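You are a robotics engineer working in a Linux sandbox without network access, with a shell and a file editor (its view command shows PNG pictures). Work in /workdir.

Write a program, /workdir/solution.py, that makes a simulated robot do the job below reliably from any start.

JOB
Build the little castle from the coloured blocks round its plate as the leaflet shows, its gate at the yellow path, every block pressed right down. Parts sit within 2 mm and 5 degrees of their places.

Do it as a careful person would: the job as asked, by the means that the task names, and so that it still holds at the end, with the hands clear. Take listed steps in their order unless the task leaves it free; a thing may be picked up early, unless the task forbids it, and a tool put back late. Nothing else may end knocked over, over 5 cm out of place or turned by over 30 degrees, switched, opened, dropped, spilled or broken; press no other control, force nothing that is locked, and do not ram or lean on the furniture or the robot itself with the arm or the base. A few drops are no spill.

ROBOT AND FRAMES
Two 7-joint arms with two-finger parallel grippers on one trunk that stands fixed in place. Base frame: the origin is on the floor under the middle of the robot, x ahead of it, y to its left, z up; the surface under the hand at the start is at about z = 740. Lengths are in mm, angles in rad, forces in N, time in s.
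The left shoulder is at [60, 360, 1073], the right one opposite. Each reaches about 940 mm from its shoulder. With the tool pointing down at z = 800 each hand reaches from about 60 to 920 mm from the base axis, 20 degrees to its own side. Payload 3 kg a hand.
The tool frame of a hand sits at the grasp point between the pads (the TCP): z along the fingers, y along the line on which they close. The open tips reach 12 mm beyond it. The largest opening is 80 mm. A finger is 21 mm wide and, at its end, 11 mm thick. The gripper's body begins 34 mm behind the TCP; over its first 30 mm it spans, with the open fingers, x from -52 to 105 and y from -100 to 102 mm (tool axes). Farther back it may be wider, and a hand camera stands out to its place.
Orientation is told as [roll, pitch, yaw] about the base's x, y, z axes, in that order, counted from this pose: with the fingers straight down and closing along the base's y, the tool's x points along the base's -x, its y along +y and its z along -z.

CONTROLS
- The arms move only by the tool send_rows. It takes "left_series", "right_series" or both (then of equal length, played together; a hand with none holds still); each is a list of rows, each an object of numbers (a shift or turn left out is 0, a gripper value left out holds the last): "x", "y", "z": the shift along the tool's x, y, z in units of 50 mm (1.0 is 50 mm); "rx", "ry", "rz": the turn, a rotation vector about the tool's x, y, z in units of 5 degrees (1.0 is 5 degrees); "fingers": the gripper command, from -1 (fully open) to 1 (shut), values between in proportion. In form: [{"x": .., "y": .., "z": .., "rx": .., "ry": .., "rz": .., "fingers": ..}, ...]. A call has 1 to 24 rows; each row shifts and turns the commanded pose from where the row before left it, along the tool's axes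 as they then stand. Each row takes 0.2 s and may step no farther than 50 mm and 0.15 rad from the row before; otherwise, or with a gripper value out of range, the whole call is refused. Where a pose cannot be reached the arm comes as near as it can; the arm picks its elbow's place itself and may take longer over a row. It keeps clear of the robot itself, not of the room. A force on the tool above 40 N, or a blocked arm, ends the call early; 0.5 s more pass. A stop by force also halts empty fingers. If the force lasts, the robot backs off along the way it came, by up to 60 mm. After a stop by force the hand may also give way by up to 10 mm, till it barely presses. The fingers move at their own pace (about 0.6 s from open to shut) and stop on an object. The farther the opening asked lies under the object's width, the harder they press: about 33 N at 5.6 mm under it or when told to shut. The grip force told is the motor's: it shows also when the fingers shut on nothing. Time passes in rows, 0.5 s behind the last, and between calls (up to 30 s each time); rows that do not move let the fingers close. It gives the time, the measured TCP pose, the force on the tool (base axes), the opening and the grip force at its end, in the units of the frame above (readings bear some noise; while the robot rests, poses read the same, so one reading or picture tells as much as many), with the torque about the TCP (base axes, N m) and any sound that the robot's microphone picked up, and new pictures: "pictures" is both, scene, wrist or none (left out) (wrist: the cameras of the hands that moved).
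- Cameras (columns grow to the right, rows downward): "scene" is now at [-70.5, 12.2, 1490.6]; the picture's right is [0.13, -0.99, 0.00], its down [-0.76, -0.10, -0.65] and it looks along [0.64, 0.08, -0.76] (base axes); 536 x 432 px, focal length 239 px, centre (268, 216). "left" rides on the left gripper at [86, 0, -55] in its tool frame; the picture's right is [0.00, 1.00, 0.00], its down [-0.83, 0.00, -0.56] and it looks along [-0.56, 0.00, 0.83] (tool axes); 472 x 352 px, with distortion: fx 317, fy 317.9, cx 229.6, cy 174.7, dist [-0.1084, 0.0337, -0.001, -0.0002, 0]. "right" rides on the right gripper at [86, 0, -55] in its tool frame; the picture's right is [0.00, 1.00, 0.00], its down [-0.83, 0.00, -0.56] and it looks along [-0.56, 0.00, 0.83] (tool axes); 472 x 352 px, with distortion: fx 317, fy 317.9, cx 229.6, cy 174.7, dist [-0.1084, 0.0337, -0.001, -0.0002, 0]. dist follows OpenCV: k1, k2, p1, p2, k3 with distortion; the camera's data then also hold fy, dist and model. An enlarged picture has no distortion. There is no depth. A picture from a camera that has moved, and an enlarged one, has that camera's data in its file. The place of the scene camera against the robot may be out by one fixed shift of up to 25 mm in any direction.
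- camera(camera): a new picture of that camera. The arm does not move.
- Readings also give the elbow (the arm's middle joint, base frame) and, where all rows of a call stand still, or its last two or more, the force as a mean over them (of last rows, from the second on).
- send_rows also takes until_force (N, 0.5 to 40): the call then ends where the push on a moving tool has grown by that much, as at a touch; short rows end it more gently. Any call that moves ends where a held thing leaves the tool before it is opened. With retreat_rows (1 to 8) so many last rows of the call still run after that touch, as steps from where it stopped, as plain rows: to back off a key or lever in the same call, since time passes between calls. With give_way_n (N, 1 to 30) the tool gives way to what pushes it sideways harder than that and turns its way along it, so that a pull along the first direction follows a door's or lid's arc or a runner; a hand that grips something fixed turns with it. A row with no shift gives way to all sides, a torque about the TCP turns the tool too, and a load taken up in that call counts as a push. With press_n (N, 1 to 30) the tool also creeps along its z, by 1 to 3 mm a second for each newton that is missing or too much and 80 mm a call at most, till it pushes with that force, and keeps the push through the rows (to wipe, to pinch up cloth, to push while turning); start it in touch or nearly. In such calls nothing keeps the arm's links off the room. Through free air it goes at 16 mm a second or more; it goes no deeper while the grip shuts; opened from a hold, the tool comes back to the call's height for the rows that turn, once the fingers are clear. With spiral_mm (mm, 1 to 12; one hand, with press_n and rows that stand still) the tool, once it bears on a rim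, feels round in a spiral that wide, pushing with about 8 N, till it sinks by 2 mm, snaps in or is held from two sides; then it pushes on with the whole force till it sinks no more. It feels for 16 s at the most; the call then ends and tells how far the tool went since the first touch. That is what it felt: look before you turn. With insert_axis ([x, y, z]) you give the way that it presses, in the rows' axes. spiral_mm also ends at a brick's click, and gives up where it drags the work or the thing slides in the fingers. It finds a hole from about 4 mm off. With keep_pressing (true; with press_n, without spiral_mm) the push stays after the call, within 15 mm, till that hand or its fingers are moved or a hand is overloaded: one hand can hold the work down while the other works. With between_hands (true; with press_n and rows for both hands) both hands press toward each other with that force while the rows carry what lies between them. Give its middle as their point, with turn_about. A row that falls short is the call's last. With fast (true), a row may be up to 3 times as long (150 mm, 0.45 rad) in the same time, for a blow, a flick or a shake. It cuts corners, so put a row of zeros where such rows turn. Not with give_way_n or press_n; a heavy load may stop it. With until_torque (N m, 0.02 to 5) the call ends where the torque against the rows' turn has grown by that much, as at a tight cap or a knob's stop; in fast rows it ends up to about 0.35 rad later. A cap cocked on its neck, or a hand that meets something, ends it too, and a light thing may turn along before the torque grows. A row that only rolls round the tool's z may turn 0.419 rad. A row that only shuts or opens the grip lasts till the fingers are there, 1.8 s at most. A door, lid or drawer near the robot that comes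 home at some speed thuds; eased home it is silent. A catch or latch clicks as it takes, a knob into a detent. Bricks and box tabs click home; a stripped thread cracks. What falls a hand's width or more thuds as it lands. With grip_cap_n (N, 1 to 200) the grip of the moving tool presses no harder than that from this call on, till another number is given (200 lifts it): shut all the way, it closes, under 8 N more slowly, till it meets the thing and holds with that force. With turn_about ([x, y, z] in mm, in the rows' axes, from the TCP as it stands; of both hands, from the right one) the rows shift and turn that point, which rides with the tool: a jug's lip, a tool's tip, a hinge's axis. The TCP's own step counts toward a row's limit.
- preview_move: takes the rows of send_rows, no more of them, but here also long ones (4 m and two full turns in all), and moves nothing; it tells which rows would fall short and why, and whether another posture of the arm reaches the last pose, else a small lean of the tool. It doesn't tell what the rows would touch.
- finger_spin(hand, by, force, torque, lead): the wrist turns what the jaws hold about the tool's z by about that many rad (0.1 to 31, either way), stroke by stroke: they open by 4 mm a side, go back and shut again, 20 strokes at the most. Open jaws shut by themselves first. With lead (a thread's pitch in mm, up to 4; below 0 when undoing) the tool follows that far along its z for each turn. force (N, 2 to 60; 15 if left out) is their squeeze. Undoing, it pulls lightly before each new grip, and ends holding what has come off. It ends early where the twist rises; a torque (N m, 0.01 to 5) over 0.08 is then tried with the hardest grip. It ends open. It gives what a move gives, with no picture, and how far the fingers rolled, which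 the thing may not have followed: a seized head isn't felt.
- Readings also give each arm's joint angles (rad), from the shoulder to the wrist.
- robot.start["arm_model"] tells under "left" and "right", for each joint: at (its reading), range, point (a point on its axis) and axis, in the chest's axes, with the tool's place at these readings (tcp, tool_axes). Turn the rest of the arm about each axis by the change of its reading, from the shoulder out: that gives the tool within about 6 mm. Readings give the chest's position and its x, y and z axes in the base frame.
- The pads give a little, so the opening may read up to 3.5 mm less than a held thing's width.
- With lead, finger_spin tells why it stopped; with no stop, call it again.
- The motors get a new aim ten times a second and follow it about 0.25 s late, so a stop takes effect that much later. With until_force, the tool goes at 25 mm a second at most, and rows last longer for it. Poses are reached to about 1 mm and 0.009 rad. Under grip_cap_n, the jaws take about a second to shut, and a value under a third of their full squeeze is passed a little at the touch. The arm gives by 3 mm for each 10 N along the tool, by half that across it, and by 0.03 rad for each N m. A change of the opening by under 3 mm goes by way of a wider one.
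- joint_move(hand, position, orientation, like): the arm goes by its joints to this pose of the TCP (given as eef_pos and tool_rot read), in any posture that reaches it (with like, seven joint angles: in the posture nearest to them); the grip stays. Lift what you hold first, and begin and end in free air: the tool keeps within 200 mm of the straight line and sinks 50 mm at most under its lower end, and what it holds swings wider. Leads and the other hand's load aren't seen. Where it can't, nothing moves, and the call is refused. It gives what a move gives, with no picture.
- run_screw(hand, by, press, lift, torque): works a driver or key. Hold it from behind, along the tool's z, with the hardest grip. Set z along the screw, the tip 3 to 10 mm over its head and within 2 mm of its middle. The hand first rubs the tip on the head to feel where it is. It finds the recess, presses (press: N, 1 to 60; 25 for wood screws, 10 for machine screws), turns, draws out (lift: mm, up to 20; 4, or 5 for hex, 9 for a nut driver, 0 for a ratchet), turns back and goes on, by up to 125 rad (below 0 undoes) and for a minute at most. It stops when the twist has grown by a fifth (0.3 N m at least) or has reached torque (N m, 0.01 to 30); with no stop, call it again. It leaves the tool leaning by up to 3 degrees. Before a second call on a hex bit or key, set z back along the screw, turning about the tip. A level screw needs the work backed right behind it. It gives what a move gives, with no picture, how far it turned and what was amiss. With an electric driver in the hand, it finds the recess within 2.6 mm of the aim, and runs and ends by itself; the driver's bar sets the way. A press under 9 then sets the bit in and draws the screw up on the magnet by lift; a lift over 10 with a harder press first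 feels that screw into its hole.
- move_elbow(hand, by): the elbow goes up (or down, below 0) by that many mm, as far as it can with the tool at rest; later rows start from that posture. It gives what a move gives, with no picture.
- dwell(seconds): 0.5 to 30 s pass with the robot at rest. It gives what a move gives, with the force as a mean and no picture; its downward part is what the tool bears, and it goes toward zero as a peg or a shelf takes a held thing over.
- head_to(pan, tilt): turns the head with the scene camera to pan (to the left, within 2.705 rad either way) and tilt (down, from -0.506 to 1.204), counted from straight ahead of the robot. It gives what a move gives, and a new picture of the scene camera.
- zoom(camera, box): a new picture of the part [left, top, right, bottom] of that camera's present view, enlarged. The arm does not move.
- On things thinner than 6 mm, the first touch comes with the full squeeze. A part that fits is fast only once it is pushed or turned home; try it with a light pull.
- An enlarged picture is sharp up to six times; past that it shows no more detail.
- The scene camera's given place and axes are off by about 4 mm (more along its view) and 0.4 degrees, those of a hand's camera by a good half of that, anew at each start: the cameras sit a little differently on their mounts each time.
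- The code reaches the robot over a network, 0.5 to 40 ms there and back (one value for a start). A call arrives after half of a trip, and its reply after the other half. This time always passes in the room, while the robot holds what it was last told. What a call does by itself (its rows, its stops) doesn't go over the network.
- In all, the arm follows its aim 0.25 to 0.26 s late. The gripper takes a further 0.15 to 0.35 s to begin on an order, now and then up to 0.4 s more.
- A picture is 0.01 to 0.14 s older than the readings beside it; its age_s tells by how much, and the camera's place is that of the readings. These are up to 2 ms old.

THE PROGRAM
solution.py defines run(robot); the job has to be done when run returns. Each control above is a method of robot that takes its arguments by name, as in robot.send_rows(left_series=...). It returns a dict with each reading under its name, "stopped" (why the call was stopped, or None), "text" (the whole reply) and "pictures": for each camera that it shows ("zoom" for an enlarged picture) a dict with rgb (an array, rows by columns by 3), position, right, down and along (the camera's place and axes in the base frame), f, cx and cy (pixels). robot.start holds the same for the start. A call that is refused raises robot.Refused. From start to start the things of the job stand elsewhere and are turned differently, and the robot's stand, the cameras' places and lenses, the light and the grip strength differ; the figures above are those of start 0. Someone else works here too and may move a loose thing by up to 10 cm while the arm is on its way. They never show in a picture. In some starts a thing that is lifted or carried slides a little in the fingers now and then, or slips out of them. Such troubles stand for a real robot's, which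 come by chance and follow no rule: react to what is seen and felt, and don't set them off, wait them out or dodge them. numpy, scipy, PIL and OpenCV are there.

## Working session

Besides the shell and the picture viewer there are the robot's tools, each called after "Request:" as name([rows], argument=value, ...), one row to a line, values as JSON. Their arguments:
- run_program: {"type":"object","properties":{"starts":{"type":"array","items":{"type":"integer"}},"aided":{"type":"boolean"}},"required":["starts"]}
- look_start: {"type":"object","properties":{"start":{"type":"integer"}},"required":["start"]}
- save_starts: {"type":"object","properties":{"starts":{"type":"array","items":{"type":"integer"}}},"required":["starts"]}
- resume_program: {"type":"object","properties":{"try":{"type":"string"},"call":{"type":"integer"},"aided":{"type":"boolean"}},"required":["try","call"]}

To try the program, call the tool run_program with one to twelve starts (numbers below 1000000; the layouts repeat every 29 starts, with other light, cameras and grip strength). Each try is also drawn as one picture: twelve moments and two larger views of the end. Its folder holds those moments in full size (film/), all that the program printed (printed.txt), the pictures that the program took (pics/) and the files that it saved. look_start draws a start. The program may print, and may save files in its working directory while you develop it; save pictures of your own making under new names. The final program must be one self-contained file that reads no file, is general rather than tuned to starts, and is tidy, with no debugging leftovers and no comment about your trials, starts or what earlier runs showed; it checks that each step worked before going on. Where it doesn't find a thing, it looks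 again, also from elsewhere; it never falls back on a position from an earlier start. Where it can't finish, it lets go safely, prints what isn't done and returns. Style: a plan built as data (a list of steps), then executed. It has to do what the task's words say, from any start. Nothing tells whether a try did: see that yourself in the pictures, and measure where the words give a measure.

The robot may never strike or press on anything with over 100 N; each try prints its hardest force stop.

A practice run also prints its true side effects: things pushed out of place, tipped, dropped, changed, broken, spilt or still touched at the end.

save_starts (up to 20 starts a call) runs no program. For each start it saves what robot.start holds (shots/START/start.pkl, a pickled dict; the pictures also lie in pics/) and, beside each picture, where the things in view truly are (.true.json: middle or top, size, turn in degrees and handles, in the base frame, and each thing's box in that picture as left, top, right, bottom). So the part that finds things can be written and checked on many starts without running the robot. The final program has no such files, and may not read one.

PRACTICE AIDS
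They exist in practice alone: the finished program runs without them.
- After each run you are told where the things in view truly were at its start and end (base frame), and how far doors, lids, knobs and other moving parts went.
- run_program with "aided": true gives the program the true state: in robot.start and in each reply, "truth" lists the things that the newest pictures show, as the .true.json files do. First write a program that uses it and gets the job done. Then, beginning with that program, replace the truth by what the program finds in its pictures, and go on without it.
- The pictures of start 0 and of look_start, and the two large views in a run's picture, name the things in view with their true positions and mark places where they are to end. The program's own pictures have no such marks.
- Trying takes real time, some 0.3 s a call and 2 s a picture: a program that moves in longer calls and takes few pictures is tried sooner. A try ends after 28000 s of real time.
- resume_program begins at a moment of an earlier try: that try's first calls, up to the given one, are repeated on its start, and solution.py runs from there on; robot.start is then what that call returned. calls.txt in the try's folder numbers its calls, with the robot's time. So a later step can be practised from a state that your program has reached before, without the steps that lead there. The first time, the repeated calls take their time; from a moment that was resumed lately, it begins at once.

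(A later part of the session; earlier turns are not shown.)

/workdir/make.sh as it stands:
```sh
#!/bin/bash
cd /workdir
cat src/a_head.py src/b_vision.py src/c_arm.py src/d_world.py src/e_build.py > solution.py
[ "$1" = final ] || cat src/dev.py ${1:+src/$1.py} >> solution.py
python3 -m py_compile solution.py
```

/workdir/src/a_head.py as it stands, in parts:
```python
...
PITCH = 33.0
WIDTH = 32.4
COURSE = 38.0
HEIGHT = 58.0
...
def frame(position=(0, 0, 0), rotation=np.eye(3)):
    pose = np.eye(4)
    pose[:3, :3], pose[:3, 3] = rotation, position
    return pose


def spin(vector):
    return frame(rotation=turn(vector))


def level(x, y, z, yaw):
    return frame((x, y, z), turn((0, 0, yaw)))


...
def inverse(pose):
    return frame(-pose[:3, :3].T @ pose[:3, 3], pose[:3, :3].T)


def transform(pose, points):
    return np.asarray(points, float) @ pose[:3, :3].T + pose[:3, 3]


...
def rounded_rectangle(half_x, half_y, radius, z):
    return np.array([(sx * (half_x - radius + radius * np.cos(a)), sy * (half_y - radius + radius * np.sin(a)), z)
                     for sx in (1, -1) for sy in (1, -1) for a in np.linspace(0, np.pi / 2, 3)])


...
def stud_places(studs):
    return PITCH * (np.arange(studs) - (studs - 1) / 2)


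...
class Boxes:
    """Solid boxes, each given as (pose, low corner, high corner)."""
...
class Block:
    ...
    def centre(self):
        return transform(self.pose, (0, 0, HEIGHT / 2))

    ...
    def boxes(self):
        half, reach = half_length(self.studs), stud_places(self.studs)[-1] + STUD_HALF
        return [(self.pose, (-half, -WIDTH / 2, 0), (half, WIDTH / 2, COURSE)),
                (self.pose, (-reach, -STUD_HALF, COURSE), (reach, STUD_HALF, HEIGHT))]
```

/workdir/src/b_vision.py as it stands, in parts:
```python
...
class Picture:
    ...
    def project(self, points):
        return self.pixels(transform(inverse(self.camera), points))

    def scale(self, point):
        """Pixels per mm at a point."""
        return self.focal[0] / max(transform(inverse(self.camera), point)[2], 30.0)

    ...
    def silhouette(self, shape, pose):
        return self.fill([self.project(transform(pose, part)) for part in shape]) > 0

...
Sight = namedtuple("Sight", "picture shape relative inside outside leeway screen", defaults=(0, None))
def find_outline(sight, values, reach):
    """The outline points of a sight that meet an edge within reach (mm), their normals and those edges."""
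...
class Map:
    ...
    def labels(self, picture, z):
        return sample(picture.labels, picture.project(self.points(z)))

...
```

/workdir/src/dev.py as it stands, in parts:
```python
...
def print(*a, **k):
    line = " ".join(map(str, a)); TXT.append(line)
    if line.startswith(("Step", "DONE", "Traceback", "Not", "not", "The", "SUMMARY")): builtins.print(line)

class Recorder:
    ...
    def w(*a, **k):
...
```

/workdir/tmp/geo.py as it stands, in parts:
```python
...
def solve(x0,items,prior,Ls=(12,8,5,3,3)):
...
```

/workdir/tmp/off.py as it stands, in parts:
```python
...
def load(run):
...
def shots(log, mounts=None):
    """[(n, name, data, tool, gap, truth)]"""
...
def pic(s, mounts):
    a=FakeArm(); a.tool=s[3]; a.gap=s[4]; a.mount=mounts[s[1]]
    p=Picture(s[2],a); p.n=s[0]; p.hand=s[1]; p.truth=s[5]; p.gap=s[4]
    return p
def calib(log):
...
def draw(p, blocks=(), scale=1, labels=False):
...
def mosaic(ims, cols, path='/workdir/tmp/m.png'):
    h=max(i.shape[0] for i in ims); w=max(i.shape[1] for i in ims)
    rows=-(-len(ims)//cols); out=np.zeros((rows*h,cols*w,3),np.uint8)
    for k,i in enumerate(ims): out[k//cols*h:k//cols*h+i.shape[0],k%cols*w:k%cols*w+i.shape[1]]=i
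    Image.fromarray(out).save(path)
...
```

```bash
cd /workdir; for d in runs/014_* runs/015_*; do echo $d $(stat -c '%y' $d/printed.txt | cut -c12-19) $(stat -c '%y' $d/pics/000_left.png | cut -c12-19) $(stat -c '%y' $(ls $d/pics/*.png | tail -1) | cut -c12-19) $(grep -h DONE $d/printed.txt); done; head -30 runs/015_start11/calls.txt; cut -c1-200 runs/015_start0/dev.txt | grep -v "until_force" | sed -n '95,200p'
```

```text
runs/014_start0 10:19:03 00:00:00 00:00:00 DONE calls 48 sim 103 s real 105 s cpu 9 s
runs/014_start11 10:19:23 00:00:00 00:00:00 DONE calls 49 sim 109 s real 102 s cpu 10 s
runs/014_start15 10:19:05 00:00:00 00:00:00 DONE calls 49 sim 111 s real 107 s cpu 10 s
runs/014_start19 10:19:07 00:00:00 00:00:00 DONE calls 49 sim 107 s real 108 s cpu 9 s
runs/014_start3 10:19:21 00:00:00 00:00:00 DONE calls 49 sim 107 s real 98 s cpu 9 s
runs/014_start4 10:19:07 00:00:00 00:00:00 DONE calls 49 sim 109 s real 109 s cpu 10 s
runs/015_start0 11:05:33 00:00:00 00:00:00 DONE calls 846 sim 1434 s real 1696 s cpu 193 s
runs/015_start11 11:00:38 00:00:00 00:00:00 DONE calls 657 sim 1138 s real 1403 s cpu 130 s
1 3.0 s send_rows
2 6.7 s send_rows
3 7.8 s head_to
4 15.0 s send_rows
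5 15.0 s camera
6 21.0 s send_rows
7 25.6 s send_rows
8 25.7 s camera
9 29.9 s send_rows
10 29.9 s camera
11 35.4 s send_rows
12 37.3 s send_rows
13 37.4 s camera
14 42.2 s send_rows
15 42.2 s camera
16 47.9 s send_rows
17 52.0 s send_rows
18 56.4 s send_rows
19 56.5 s camera
20 60.9 s send_rows
21 61.0 s camera
22 66.5 s send_rows
23 68.4 s send_rows
24 68.4 s camera
25 73.3 s send_rows
26 73.3 s camera
27 80.1 s send_rows
28 83.8 s send_rows
29 86.9 s send_rows
30 86.9 s camera
  !! #377 press_home: the block does not go onto its studs
Step 6, red block: the block does not go onto its studs.
  #380 load shift [0.02 0.   0.  ] pitch -0.0 | truth four- d=[-0.1 -0.1  4.4] dyaw 0.2 tilt 1
  #382 release red4 c=[502.7 281.9 773.8] yaw 150.1
#404 survey 7.3s: 7 loose, leaflet [796.84  12.05 742.  ] yaw -1.0
      red4 c=[503.6 280.6 769. ] yaw 150.0
      red1 c=[ 621.  -265.2  769. ] yaw 113.8
      blue2 c=[630.4  31.4 769. ] yaw 93.9
      blue2 c=[630.6 153.2 769. ] yaw 86.7
      yellow2 c=[743.8 102.5 769. ] yaw 82.0
      yellow1 c=[609.4 -96.2 769. ] yaw -109.2
      yellow1 c=[383.2 313.1 769. ] yaw 136.6
 #406 move 0.8s FINAL left red4 c=[503.6 280.6 769. ] yaw 150.0 grasp [ 8. -0. 36.] lean 0 open 56 -> red4 c=[451.1  39.9 854.1] yaw 90.1
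  #408 confirm red4 c=[503.2 280.  769. ] yaw 150.1 moved [-0.4 -0.6  0. ] | truth four- d=[ 0.2 -1.   0. ] dyaw 0.1 tilt 0
  #418 load shift [ 0.9 -0.  -0. ] pitch 0.0 | truth four- d=[ 0.  -0.   0.7] dyaw 0.2 tilt 0
  #427 release red4 c=[451.   40.2 858.7] yaw 90.3
  #430 verify off [-0.73 -1.15  0.  ] [2385.62    1.      0.02 2341.09] | truth four- d=[ 0.1 -0.1 -3.9] dyaw 0.1 tilt 0
  #437 tamp 3.8
== #437 t=719 Slot(step=7, colour=4, studs=2, column=0, row=0, course=2, runs='across')
 #438 move 1.3s FINAL left blue2 c=[630.4  31.4 769. ] yaw 93.9 grasp [ 0.  0. 36.] lean 0 open 56 -> blue2 c=[451.  138.9 854.1] yaw 90.1
  #441 confirm blue2 c=[629.   29.7 769. ] yaw 94.0 moved [-1.3 -1.7  0. ] | truth two-s d=[ 0.  -1.3  0. ] dyaw 0.0 tilt 0
  #452 load shift [ 1.23  0.   -0.  ] pitch 0.0 | truth two-s d=[ 0.2 -0.7 -0.6] dyaw -0.0 tilt 0
  #460 release blue2 c=[450.5 138.7 857.6] yaw 90.0
  #463 verify off [-0.91 -6.73  0.  ] [2590.9     1.      0.03 2536.22] | truth two-s d=[-0.  -0.1 -3.9] dyaw 0.1 tilt 0
  #470 tamp 3.9
== #470 t=764 Slot(step=7, colour=4, studs=2, column=6, row=0, course=2, runs='across')
 #471 move 20.6s RELAY left blue2 c=[630.6 153.2 769. ] yaw 86.7 grasp [ 0.  -8.  35.5] lean 0 open 80 -> blue2 c=[ 442.9 -197.5  769. ] yaw -150.0
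  #474 confirm blue2 c=[627.6 153.4 769. ] yaw 87.5 moved [-3.   0.2  0. ] | truth two-s d=[-1.4  0.4  0. ] dyaw 0.5 tilt 0
  #485 load shift [ 2.42 -0.    0.  ] pitch 0.0 | truth two-s d=[ 0.  -0.4  0.1] dyaw 0.2 tilt 0
  #487 release blue2 c=[ 442.  -196.4  769.2] yaw -149.9
 #490 move 0.6s FINAL left blue2 c=[ 442.9 -197.5  769. ] yaw -150.0 grasp [ 0.  0. 36.] lean 0 open 56 -> blue2 c=[451.3 -59.1 854.1] yaw -89.9
  #492 confirm blue2 c=[ 439.4 -196.9  769. ] yaw -149.9 moved [-3.5  0.6  0. ] | truth two-s d=[-2.6 -0.9  0. ] dyaw 0.1 tilt 0
  #502 load shift [ 2.45 -0.    0.  ] pitch 0.0 | truth two-s d=[0.1 0.5 0.5] dyaw 0.8 tilt 0
  #511 release blue2 c=[450.6 -59.1 858.4] yaw -89.8
  #514 verify off [-0.55 -6.1   0.  ] [1957.96    1.      0.   1875.61] | truth two-s d=[ 0.3 -0.1 -3.9] dyaw 0.1 tilt 0
  #521 tamp 4.0
== #521 t=862 Slot(step=8, colour=5, studs=1, column=0, row=0, course=3, runs='across')
 #522 move 0.5s FINAL left yellow1 c=[383.2 313.1 769. ] yaw 136.6 grasp [ 0.  0. 36.] lean 0 open 56 -> yellow1 c=[450.9 155.4 892.1] yaw -179.9
  #525 confirm yellow1 c=[381.7 312.5 769. ] yaw 136.1 moved [-1.5 -0.6  0. ] | truth one-s d=[-1.3 -1.5  0. ] dyaw 0.1 tilt 0
  #535 load shift [-2.33 -0.    1.68] pitch 5.2 | truth one-s d=[ 0.2 -3.  -1.2] dyaw -0.8 tilt 0
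  #546 load shift [ 0.05 -0.   -0.  ] pitch 0.0 | truth one-s d=[-0.4 -2.6 -1.6] dyaw 0.1 tilt 5
  #553 load shift [-0.08  0.   -0.  ] pitch 0.0 | truth one-s d=[ 0.3 -3.2 -1.1] dyaw 0.1 tilt 5
  !! #559 press_home: the block does not go onto its studs
Step 8, yellow block: the block does not go onto its studs.
  #562 load shift [-0.18 -0.   -0.  ] pitch 0.0 | truth one-s d=[ 1.6 -2.5 -0.6] dyaw -0.2 tilt 5
  #564 release yellow1 c=[443.4 282.4 800.4] yaw -150.1
#583 survey 6.3s: 5 loose, leaflet [796.87  12.53 742.  ] yaw -0.9
      red1 c=[ 621.5 -265.1  769. ] yaw 111.7
      blue2 c=[451.6 269.  769. ] yaw 120.0
      yellow2 c=[743.9 102.7 769. ] yaw 82.3
      yellow1 c=[609.4 -95.7 769. ] yaw -109.1
      yellow2 c=[447.4 278.5 772.7] yaw -60.1 NOT UPRIGHT z=[ 0.5  -0.87  0.  ]
 #584 move 7.8s RELAY right yellow1 c=[609.4 -95.7 769. ] yaw -109.1 grasp [ 0.    8.46 35.47] lean 8 open 56 -> yellow1 c=[562.9 282.5 769. ] yaw 120.0
  #587 confirm yellow1 c=[606.6 -94.6 769. ] yaw -108.5 moved [-2.8  1.1  0. ] | truth one-s d=[-1.4  1.4  0. ] dyaw 0.5 tilt 0
  #598 load shift [-0.59  0.   -0.  ] pitch 0.0 | truth one-s d=[ 0.6  1.2 -1.6] dyaw 0.3 tilt 0
  #600 release yellow1 c=[558.6 282.4 767.7] yaw 120.2
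 #606 move 0.6s FINAL left yellow1 c=[562.9 282.5 769. ] yaw 120.0 grasp [ 0.  0. 36.] lean 0 open 56 -> yellow1 c=[450.9 155.4 892.1] yaw -179.9
  #609 confirm yellow1 c=[555.  279.9 769. ] yaw 119.4 moved [-7.9 -2.6  0. ] | truth one-s d=[-2.  -1.1  0. ] dyaw -0.6 tilt 0
  #617 load shift [0.05 0.   1.82] pitch 4.4 | truth one-s d=[ 0.2 -2.2 -0.5] dyaw -0.0 tilt 0
  #626 release yellow1 c=[450.8 155.2 880.2] yaw 179.9
  #629 verify off [-1.8  -1.48  0.  ] [675.61   0.83   0.11 291.58] | truth one-s d=[ 0.9  0.4 34.1] dyaw 0.1 tilt 0
  #633 tamp -13.7
== #633 t=1041 Slot(step=8, colour=5, studs=2, column=3, row=0, course=3, runs='across')
 #634 move 12.5s RELAY left yellow2 c=[743.9 102.7 769. ] yaw 82.3 grasp [ 0.   0.  35.5] lean 0 open 80 -> yellow2 c=[682.9  42.5 769. ] yaw 0.0
  !! #637 confirm: the block is not where it was
  !! #637 pick: the block is not where it was
Step 8, yellow block: the block is not where it was.
#686 survey 16.8s: 3 loose, leaflet [796.83  11.   742.  ] yaw -0.8
      red1 c=[ 621.4 -265.8  769. ] yaw 111.4
      yellow2 c=[744.5 102.7 769. ] yaw 82.3
      yellow1 c=[446.8 284.3 769. ] yaw -123.1
 #688 move 13.4s RELAY left yellow2 c=[744.5 102.7 769. ] yaw 82.3 grasp [ 0.   0.  35.5] lean 0 open 80 -> yellow2 c=[682.9  42.5 769. ] yaw 0.0
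  #690 confirm yellow2 c=[744.2 102.2 769. ] yaw 83.7 moved [-0.3 -0.5  0. ] | truth two-s d=[ 1.2 -0.8  0. ] dyaw 1.7 tilt 0
  #699 load shift [-1.26  0.   -0.04] pitch 4.1 | truth two-s d=[ 0.1 -1.8 -0.4] dyaw 1.2 tilt 1
  #701 release yellow2 c=[680.3  42.7 769.8] yaw -0.2
 #704 move 1.1s FINAL left yellow2 c=[682.9  42.5 769. ] yaw 0.0 grasp [ 0.  0. 36.] lean 0 open 56 -> yellow2 c=[451.1  39.9 892.1] yaw -89.9
  #706 confirm yellow2 c=[681.4  42.8 769. ] yaw -0.7 moved [-1.5  0.3  0. ] | truth two-s d=[ 0.4 -0.2  0. ] dyaw 0.3 tilt 0
  #715 load shift [ 0.28 -0.    0.  ] pitch -0.0 | truth two-s d=[0.1 0.5 0.9] dyaw 0.2 tilt 0
  #722 release yellow2 c=[451.4  40.2 898.8] yaw -89.9
  #725 verify off [-0.94 -7.71  0.  ] [1889.88    1.      0.1  1785.45] | truth two-s d=[ 0.1 -0.1 -5.9] dyaw 0.1 tilt 0
  #732 tamp 5.7
== #732 t=1229 Slot(step=8, colour=5, studs=1, column=7, row=0, course=3, runs='across')
 #733 move 0.8s FINAL left yellow1 c=[446.8 284.3 769. ] yaw -123.1 grasp [ 0.  0. 36.] lean 0 open 56 -> yellow1 c=[451.3 -75.6 892.1] yaw -89.9
  !! #736 confirm: the block is not where it was
  !! #736 pick: the block is not where it was
Step 8, yellow block: the block is not where it was.
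#754 survey 6.5s: 2 loose, leaflet [796.92  11.73 742.  ] yaw -0.9
      red1 c=[ 621.1 -265.4  769. ] yaw -159.2
      yellow2 c=[440.9 278.3 772.7] yaw -77.6 NOT UPRIGHT z=[ 0.22 -0.98  0.  ]
  !! #754 choose_move: no such block is to be seen
Step 8, yellow block: no such block is to be seen.
#804 survey 17.3s: 2 loose, leaflet [796.65  11.21 742.  ] yaw -0.9
      red1 c=[ 620.9 -266.   769. ] yaw 111.4
      yellow1 c=[443.8 284.6 769. ] yaw -129.6
 #806 move 1.0s FINAL left yellow1 c=[443.8 284.6 769. ] yaw -129.6 grasp [ 0.  0. 36.] lean 0 open 56 -> yellow1 c=[451.3 -75.6 892.1] yaw -89.9
  !! #809 confirm: the block is not where it was
  !! #809 pick: the block is not where it was
Step 8, yellow block: the block is not where it was.
#827 survey 9.2s: 2 loose, leaflet [796.58  12.59 742.  ] yaw -0.9
      red1 c=[ 620.9 -265.2  769. ] yaw 111.1
      yellow2 c=[448.  278.  772.7] yaw -57.5 NOT UPRIGHT z=[ 0.54 -0.84  0.  ]
  !! #827 choose_move: no such block is to be seen
Step 8, yellow block: no such block is to be seen.
#845 survey 9.4s: 2 loose, leaflet [797.14  12.13 742.  ] yaw -0.9
      red1 c=[ 621.2 -265.4  769. ] yaw 111.0
      yellow2 c=[441.1 278.4 772.7] yaw -78.0 NOT UPRIGHT z=[ 0.21 -0.98  0.  ]
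```

View /workdir/runs/015_start11/film.png

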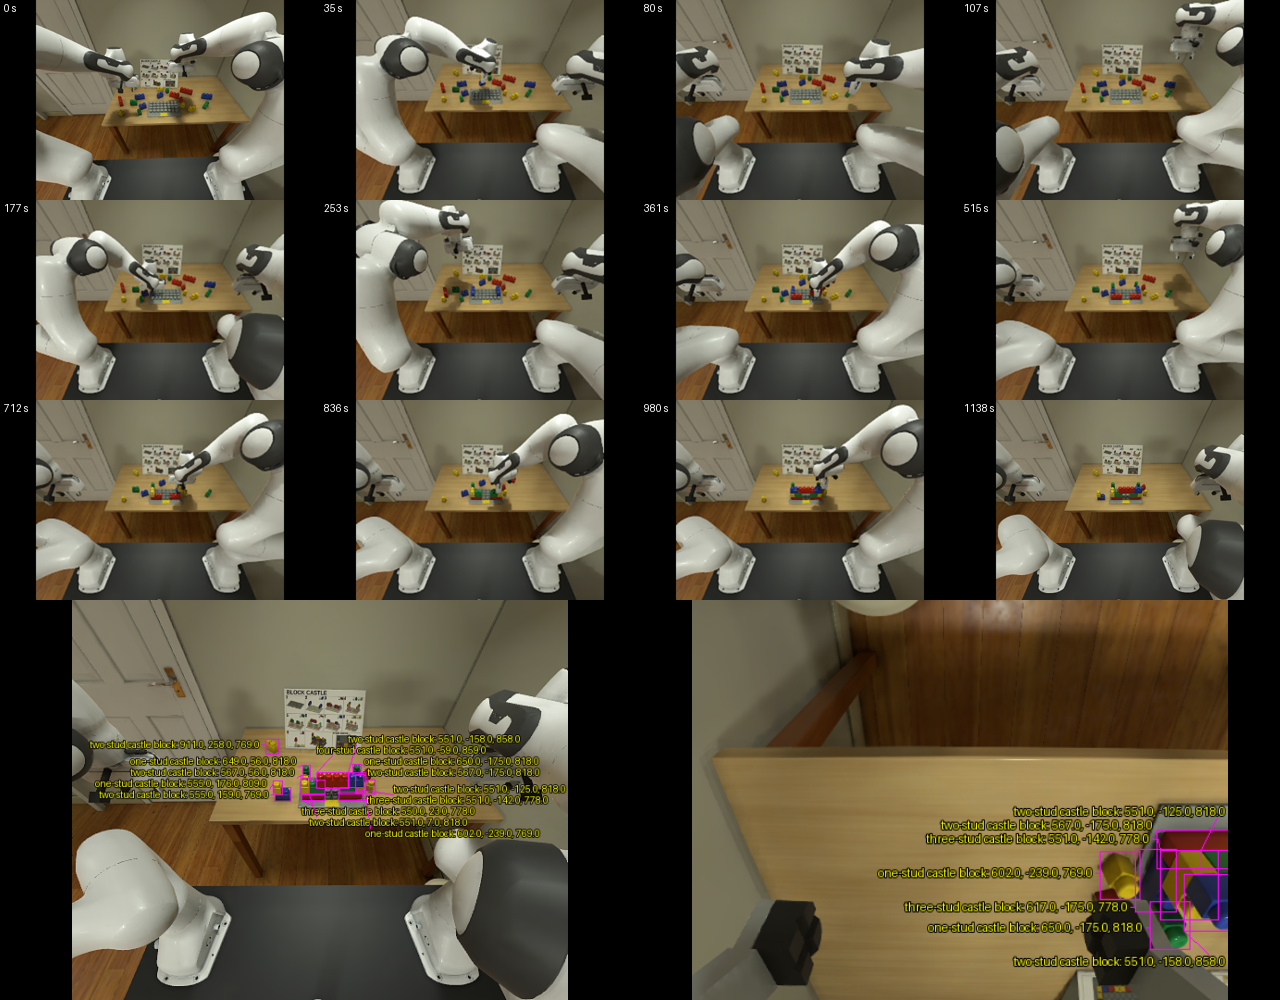

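```bash
cd /workdir; sed -i 's/^COURSE = 38.0/COURSE = 40.0/' src/a_head.py; ./make.sh; cd tmp; cat > t5.py <<'E'
from off import *
log=load('015_start0'); sh=shots(log); pl,m=calib(log)
print(sh[20][5] if not isinstance(sh[20][5],list) else sh[20][5][:4])
print([ (s[0],round(s[4])) for s in sh])
E
python3 t5.py
```

```text
(no output)
```

```bash
cd /workdir/tmp; python3 t5.py; echo rc $?; ls; head -3 /workdir/src/a_head.py; grep -n "^COURSE" /workdir/solution.py
```

```text
rc 0
col.py
fit1.py
fit2.py
fit3.py
geo.py
leaf.py
m.png
m2.png
off.py
pix.pkl
plate0.pkl
t1.py
t2.py
t3.py
t4.py
t5.py
t6.py
t7.py
t8.py
v.txt
"""Build the block castle that the leaflet shows.

The hand cameras are calibrated on the plate, the loose blocks are found by fitting their
46:COURSE = 40.0
```

```bash
cd /workdir/tmp; echo "import builtins; print=builtins.print" >> off.py; python3 t5.py
```

```text
[{'name': 'three-stud castle block', 'centre': [517.0, 155.0, 778.0], 'size': [99.0, 33.0, 58.0], 'yaw': 0.0, 'tilt': 0, 'foot_top_z': [749.0, 807.0]}, {'name': 'three-stud castle block', 'centre': [706.0, -397.0, 769.0], 'size': [99.0, 33.0, 58.0], 'yaw': 137.0, 'tilt': 0, 'foot_top_z': [740.0, 798.0]}, {'name': 'three-stud castle block', 'centre': [505.0, -219.0, 769.0], 'size': [99.0, 33.0, 58.0], 'yaw': -98.0, 'tilt': 0, 'foot_top_z': [740.0, 798.0]}, {'name': 'three-stud castle block', 'centre': [449.0, 474.0, 769.0], 'size': [99.0, 33.0, 58.0], 'yaw': 31.0, 'tilt': 0, 'foot_top_z': [740.0, 798.0]}]
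[(5, 80), (7, 80), (9, 80), (12, 80), (14, 80), (18, 80), (20, 80), (23, 80), (25, 80), (29, 80), (31, 80), (33, 80), (35, 80), (38, 80), (40, 80), (42, 80), (44, 80), (48, 56), (58, 32), (70, 42), (75, 56), (86, 32), (94, 42), (99, 56), (110, 32), (120, 42), (130, 46), (141, 32), (151, 42), (154, 56), (163, 32), (169, 32), (176, 42), (180, 56), (189, 32), (199, 42), (208, 56), (219, 32), (231, 42), (242, 57), (251, 32), (263, 42), (274, 56), (284, 32), (294, 42), (305, 56), (316, 32), (327, 43), (338, 57), (347, 32), (357, 32), (368, 32), (380, 32), (389, 79), (391, 79), (393, 79), (395, 79), (398, 80), (400, 80), (402, 80), (404, 80), (408, 56), (418, 32), (430, 42), (441, 56), (452, 32), (463, 42), (474, 80), (485, 65), (492, 56), (502, 32), (514, 42), (525, 56), (535, 32), (546, 32), (553, 32), (562, 32), (568, 80), (570, 80), (572, 80), (574, 80), (577, 80), (579, 80), (581, 80), (583, 80), (587, 56), (598, 32), (609, 56), (617, 32), (629, 42), (637, 80), (639, 80), (641, 80), (643, 80), (645, 80), (648, 80), (650, 80), (652, 80), (654, 80), (657, 80), (659, 80), (661, 80), (663, 80), (665, 80), (667, 80), (669, 80), (671, 80), (673, 80), (676, 80), (678, 80), (680, 80), (682, 80), (684, 80), (686, 80), (690, 80), (699, 65), (706, 56), (715, 32), (725, 42), (736, 57), (739, 80), (741, 80), (743, 80), (745, 80), (748, 80), (750, 80), (752, 80), (754, 80), (757, 80), (759, 80), (761, 80), (763, 80), (766, 80), (768, 80), (770, 80), (772, 80), (775, 80), (777, 80), (779, 80), (781, 80), (783, 80), (785, 80), (787, 80), (789, 80), (791, 80), (794, 80), (796, 80), (798, 80), (800, 80), (802, 80), (804, 80), (809, 57), (812, 80), (814, 80), (816, 80), (818, 80), (821, 80), (823, 80), (825, 80), (827, 80), (830, 80), (832, 80), (834, 80), (836, 80), (839, 80), (841, 80), (843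, 80), (845, 80)]
```

```bash
cd /workdir/tmp; cat > t5.py <<'E'
from off import *
log=load('015_start0'); sh=shots(log); pl,m=calib(log)
N={'one':1,'two':2,'three':3,'four':4}
def tb(t):
    n=N[t['name'].split('-')[0]]
    return Block(0,n,level(*t['centre'][:2],t['centre'][2]-29,np.radians(t['yaw'])))
ims=[]
for s in sh:
    if s[0] in (48,58,70,130,141,151):
        p=pic(s,m)
        bl=[tb(t) for t in s[5] if 'stud' in t['name']]
        bl=sorted(bl,key=lambda b:np.linalg.norm(b.centre()[:2]-s[3][:2,3])+0.2*abs(b.centre()[2]-s[3][2,3]))[:1]
        im=draw(p,bl,3)
        u,v=p.project(bl[0].centre())*3
        u=int(np.clip(u-250,0,im.shape[1]-500)); v=int(np.clip(v-300,0,im.shape[0]-600))
        ims.append(im[v:v+600,u:u+500])
mosaic(ims,3)
E
python3 t5.py
```

```text
(no output)
```

View /workdir/tmp/m.png

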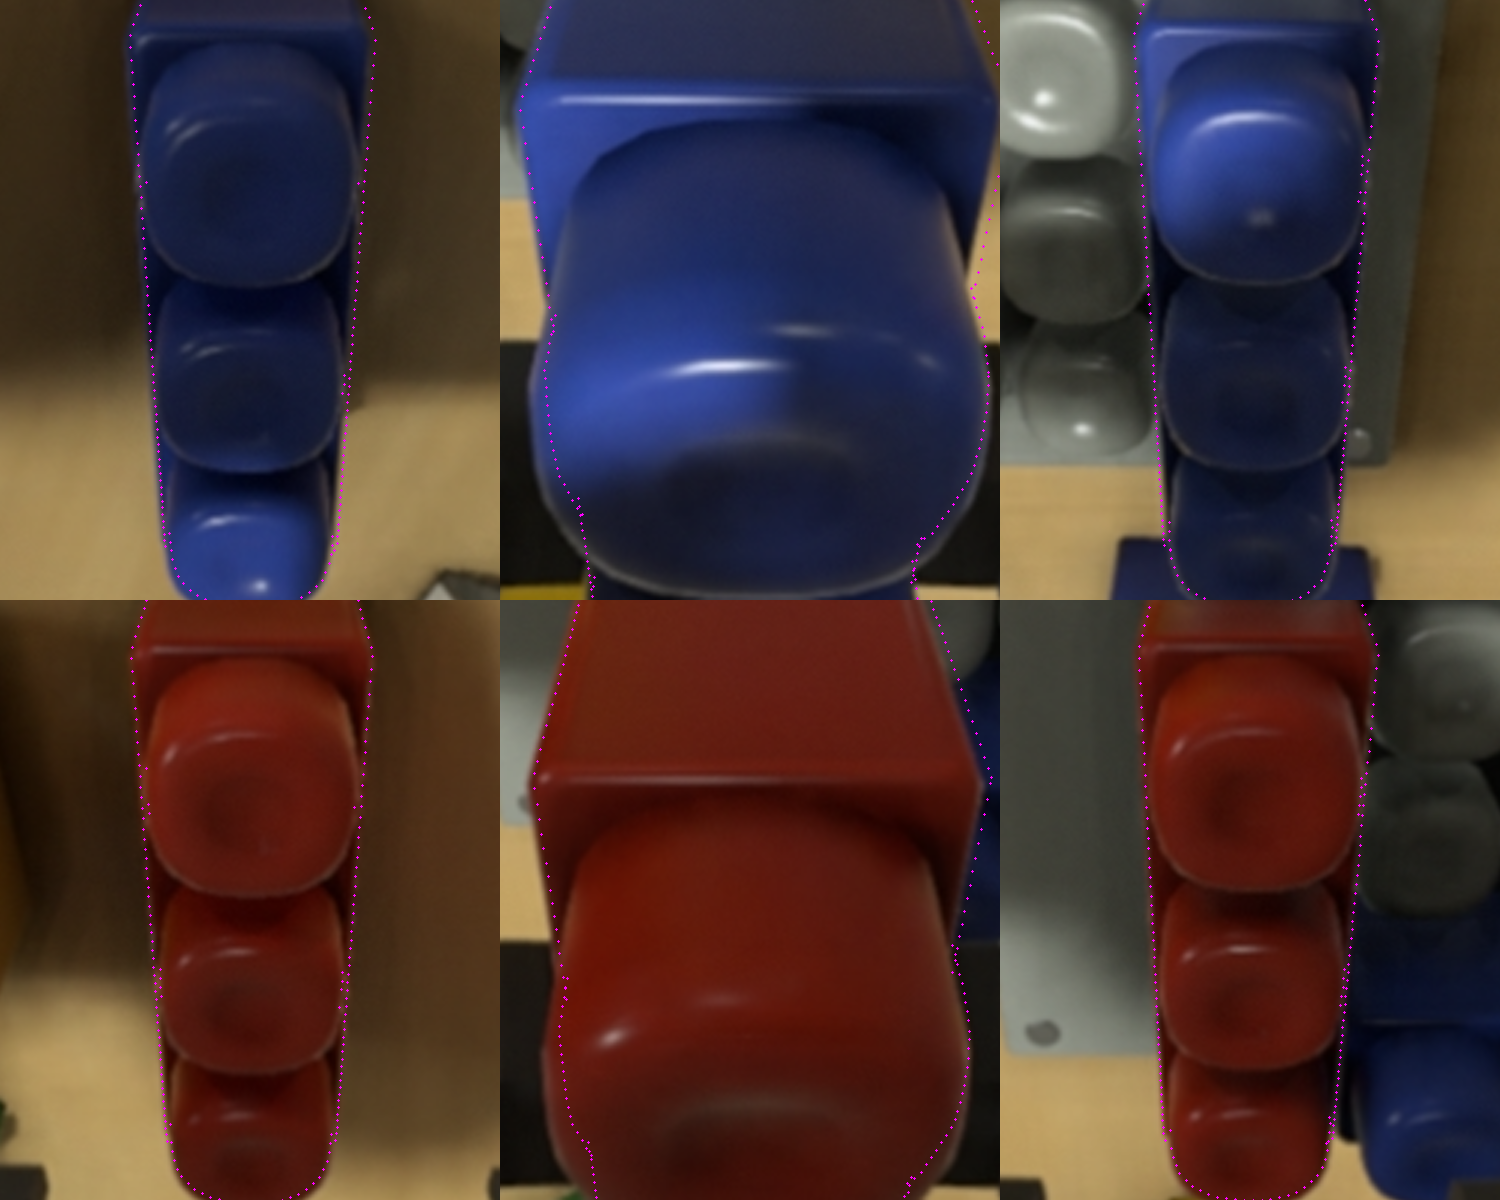

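```bash
cd /workdir/tmp; cat > t6.py <<'E'
from off import *
N={'one':1,'two':2,'three':3,'four':4}
names='hw rad bevel Hb sbase supper expo top domeh domev'.split()
P0=np.array([16.1,1.5,0.8,40,13.7,13.7,2.67,58,8,6.5])
def shape(P,n):
    hw,rad,bev,Hb,sb,su,ex,top,dh,dv=P
    hl=hw+PITCH*(n-1)/2
    body=np.vstack([rounded_rectangle(hl-i,hw-i,max(rad,0.1),z) for i,z in((0,0),(0,Hb-bev),(bev,Hb))])
    a=np.linspace(0,2*np.pi,24,endpoint=False); ring=np.c_[np.cos(a),np.sin(a)]; ring/=(np.abs(ring)**ex).sum(1,keepdims=True)**(1/ex)
    prof=[(sb,Hb)]+[(su-dh*(1-np.cos(a)),top-dv*(1-np.sin(a))) for a in np.linspace(0,np.pi/2,5)]
    return [body]+[np.vstack([np.c_[ring*h+(x,0),np.full(24,z)] for h,z in prof]) for x in stud_places(n)]
def sdist(p,sh,pose,E):
    out=[]
    for part in sh:
        px=p.project(transform(pose,part)); h=px[cv2.convexHull(px.astype(np.float32),returnPoints=False)[:,0]]
        s=np.roll(h,-1,0)-h; l=np.hypot(*s.T); ok=l>1e-6; nrm=(s[ok,::-1]*(1,-1))/l[ok,None]
        out.append(((E[:,None]-h[ok][None])*nrm).sum(2).max(1))
    return np.min(out,0)
items=[]
for run in ('015_start0','015_start11'):
    log=load(run); sh=shots(log); pl,m=calib(log)
    for s in sh:
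        if s[4]>70 or (run=='015_start0' and s[0]>525) or s[0]>570: continue
        p=pic(s,m)
        ts=[t for t in s[5] if 'stud' in t['name']]
        bl=[Block(0,N[t['name'].split('-')[0]],level(*t['centre'][:2],t['centre'][2]-29,np.radians(t['yaw']))) for t in ts]
        k=min(range(len(bl)),key=lambda k:np.linalg.norm(bl[k].centre()[:2]-s[3][:2,3])+0.2*abs(bl[k].centre()[2]-s[3][2,3]))
        b=bl[k]
        if ts[k]['tilt']>0: continue
        lab=p.labels[p.silhouette(b.shape,b.pose)]; b.colour=np.bincount(lab,minlength=7)[2:6].argmax()+2
        items.append(dict(p=p,b=b,others=bl[:k]+bl[k+1:],v=np.zeros(5),run=run,held=s[4]<35))
print(len(items))
def pose(it,v): return frame(v[:3])@it['b'].pose@spin((0,v[4],v[3]))
P=P0.copy(); sP=np.array([1,1,1,0.01,1,1,0.5,1,2,2])
for rnd,reach in enumerate((2,1.5,1,1,0.8)):
    H=np.diag(1/sP**2); g=(P-P0)/sP**2; keep=[]; allr=[]
    for it in items:
        p,b=it['p'],it['b']; sh=shape(P,b.studs); T=pose(it,it['v'])
        outside=[l for l in range(6) if l!=b.colour]
        sg=Sight(p,sh,lambda v:inverse(p.camera)@T,[b.colour],outside,-1,Boxes([x for o in it['others'] for x in o.boxes()]) if it['others'] else None)
        pts,nr,E,span=find_outline(sg,None,reach)
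        if len(E)<20: keep.append(None); continue
        sc=p.scale(b.centre())
        r=sdist(p,sh,T,E); w=1/(1+(r/(0.3*sc))**2)/ (0.3*sc)**2/8
        Jp=np.stack([(sdist(p,shape(P+1e-3*e,b.studs),T,E)-r)/1e-3 for e in np.eye(len(P))],1)
        Jv=np.stack([(sdist(p,sh,pose(it,it['v']+1e-4*e),E)-r)/1e-4 for e in np.eye(5)],1)
        sv=np.array([.5,.5,.45 if it['held'] else .3,0.008,0.006 if it['held'] else 0.003])
        A=Jv.T@(Jv*w[:,None])+np.diag(1/sv**2); B=Jv.T@(Jp*w[:,None]); gv=Jv.T@(w*r)+it['v']/sv**2
        Ai=np.linalg.inv(A); H=H+Jp.T@(Jp*w[:,None])-B.T@Ai@B; g=g+Jp.T@(w*r)-B.T@Ai@gv
        keep.append((Ai,B,gv)); allr.append(r/sc)
    dP=-np.linalg.solve(H,g); P=P+dP
    for it,k in zip(items,keep):
        if k: it['v']=it['v']-k[0]@(k[2]+k[1]@dP)
    r=np.concatenate(allr); print(dict(zip(names,P.round(2))),'mad',np.median(np.abs(r)).round(3))
print(np.sqrt(np.diag(np.linalg.inv(H))))
for held in (0,1):
    V=np.array([np.r_[it['p'].tool[:3,:3].T@it['v'][:3],np.degrees(it['v'][3:])] for it in items if it['held']==held]); print(held,len(V),V.mean(0),V.std(0))
E
time python3 t6.py
```

```text
80
{'hw': np.float64(16.0), 'rad': np.float64(1.58), 'bevel': np.float64(1.01), 'Hb': np.float64(40.0), 'sbase': np.float64(13.84), 'supper': np.float64(13.75), 'expo': np.float64(2.71), 'top': np.float64(59.12), 'domeh': np.float64(7.29), 'domev': np.float64(7.07)} mad 0.469
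{'hw': np.float64(16.0), 'rad': np.float64(1.74), 'bevel': np.float64(1.4), 'Hb': np.float64(40.0), 'sbase': np.float64(13.91), 'supper': np.float64(13.79), 'expo': np.float64(2.7), 'top': np.float64(59.25), 'domeh': np.float64(7.07), 'domev': np.float64(7.03)} mad 0.231
{'hw': np.float64(16.01), 'rad': np.float64(1.87), 'bevel': np.float64(1.67), 'Hb': np.float64(40.0), 'sbase': np.float64(13.95), 'supper': np.float64(13.8), 'expo': np.float64(2.69), 'top': np.float64(59.29), 'domeh': np.float64(7.01), 'domev': np.float64(6.99)} mad 0.173
{'hw': np.float64(16.03), 'rad': np.float64(1.96), 'bevel': np.float64(1.86), 'Hb': np.float64(40.0), 'sbase': np.float64(14.06), 'supper': np.float64(13.79), 'expo': np.float64(2.7), 'top': np.float64(59.3), 'domeh': np.float64(6.99), 'domev': np.float64(6.95)} mad 0.159
{'hw': np.float64(16.04), 'rad': np.float64(2.01), 'bevel': np.float64(1.98), 'Hb': np.float64(40.0), 'sbase': np.float64(14.1), 'supper': np.float64(13.79), 'expo': np.float64(2.7), 'top': np.float64(59.33), 'domeh': np.float64(7.01), 'domev': np.float64(6.98)} mad 0.152
[0.03 0.1  0.17 0.01 0.34 0.07 0.06 0.36 0.78 0.61]
0 56 [-0.01 -0.06  0.01  0.03 -0.  ] [0.32 0.35 0.13 0.15 0.02]
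1 24 [ 0.2  -0.08 -0.04  0.06  0.02] [0.32 0.34 0.22 0.16 0.07]
real	0m45.064s
user	0m37.545s
sys	0m6.934s
```

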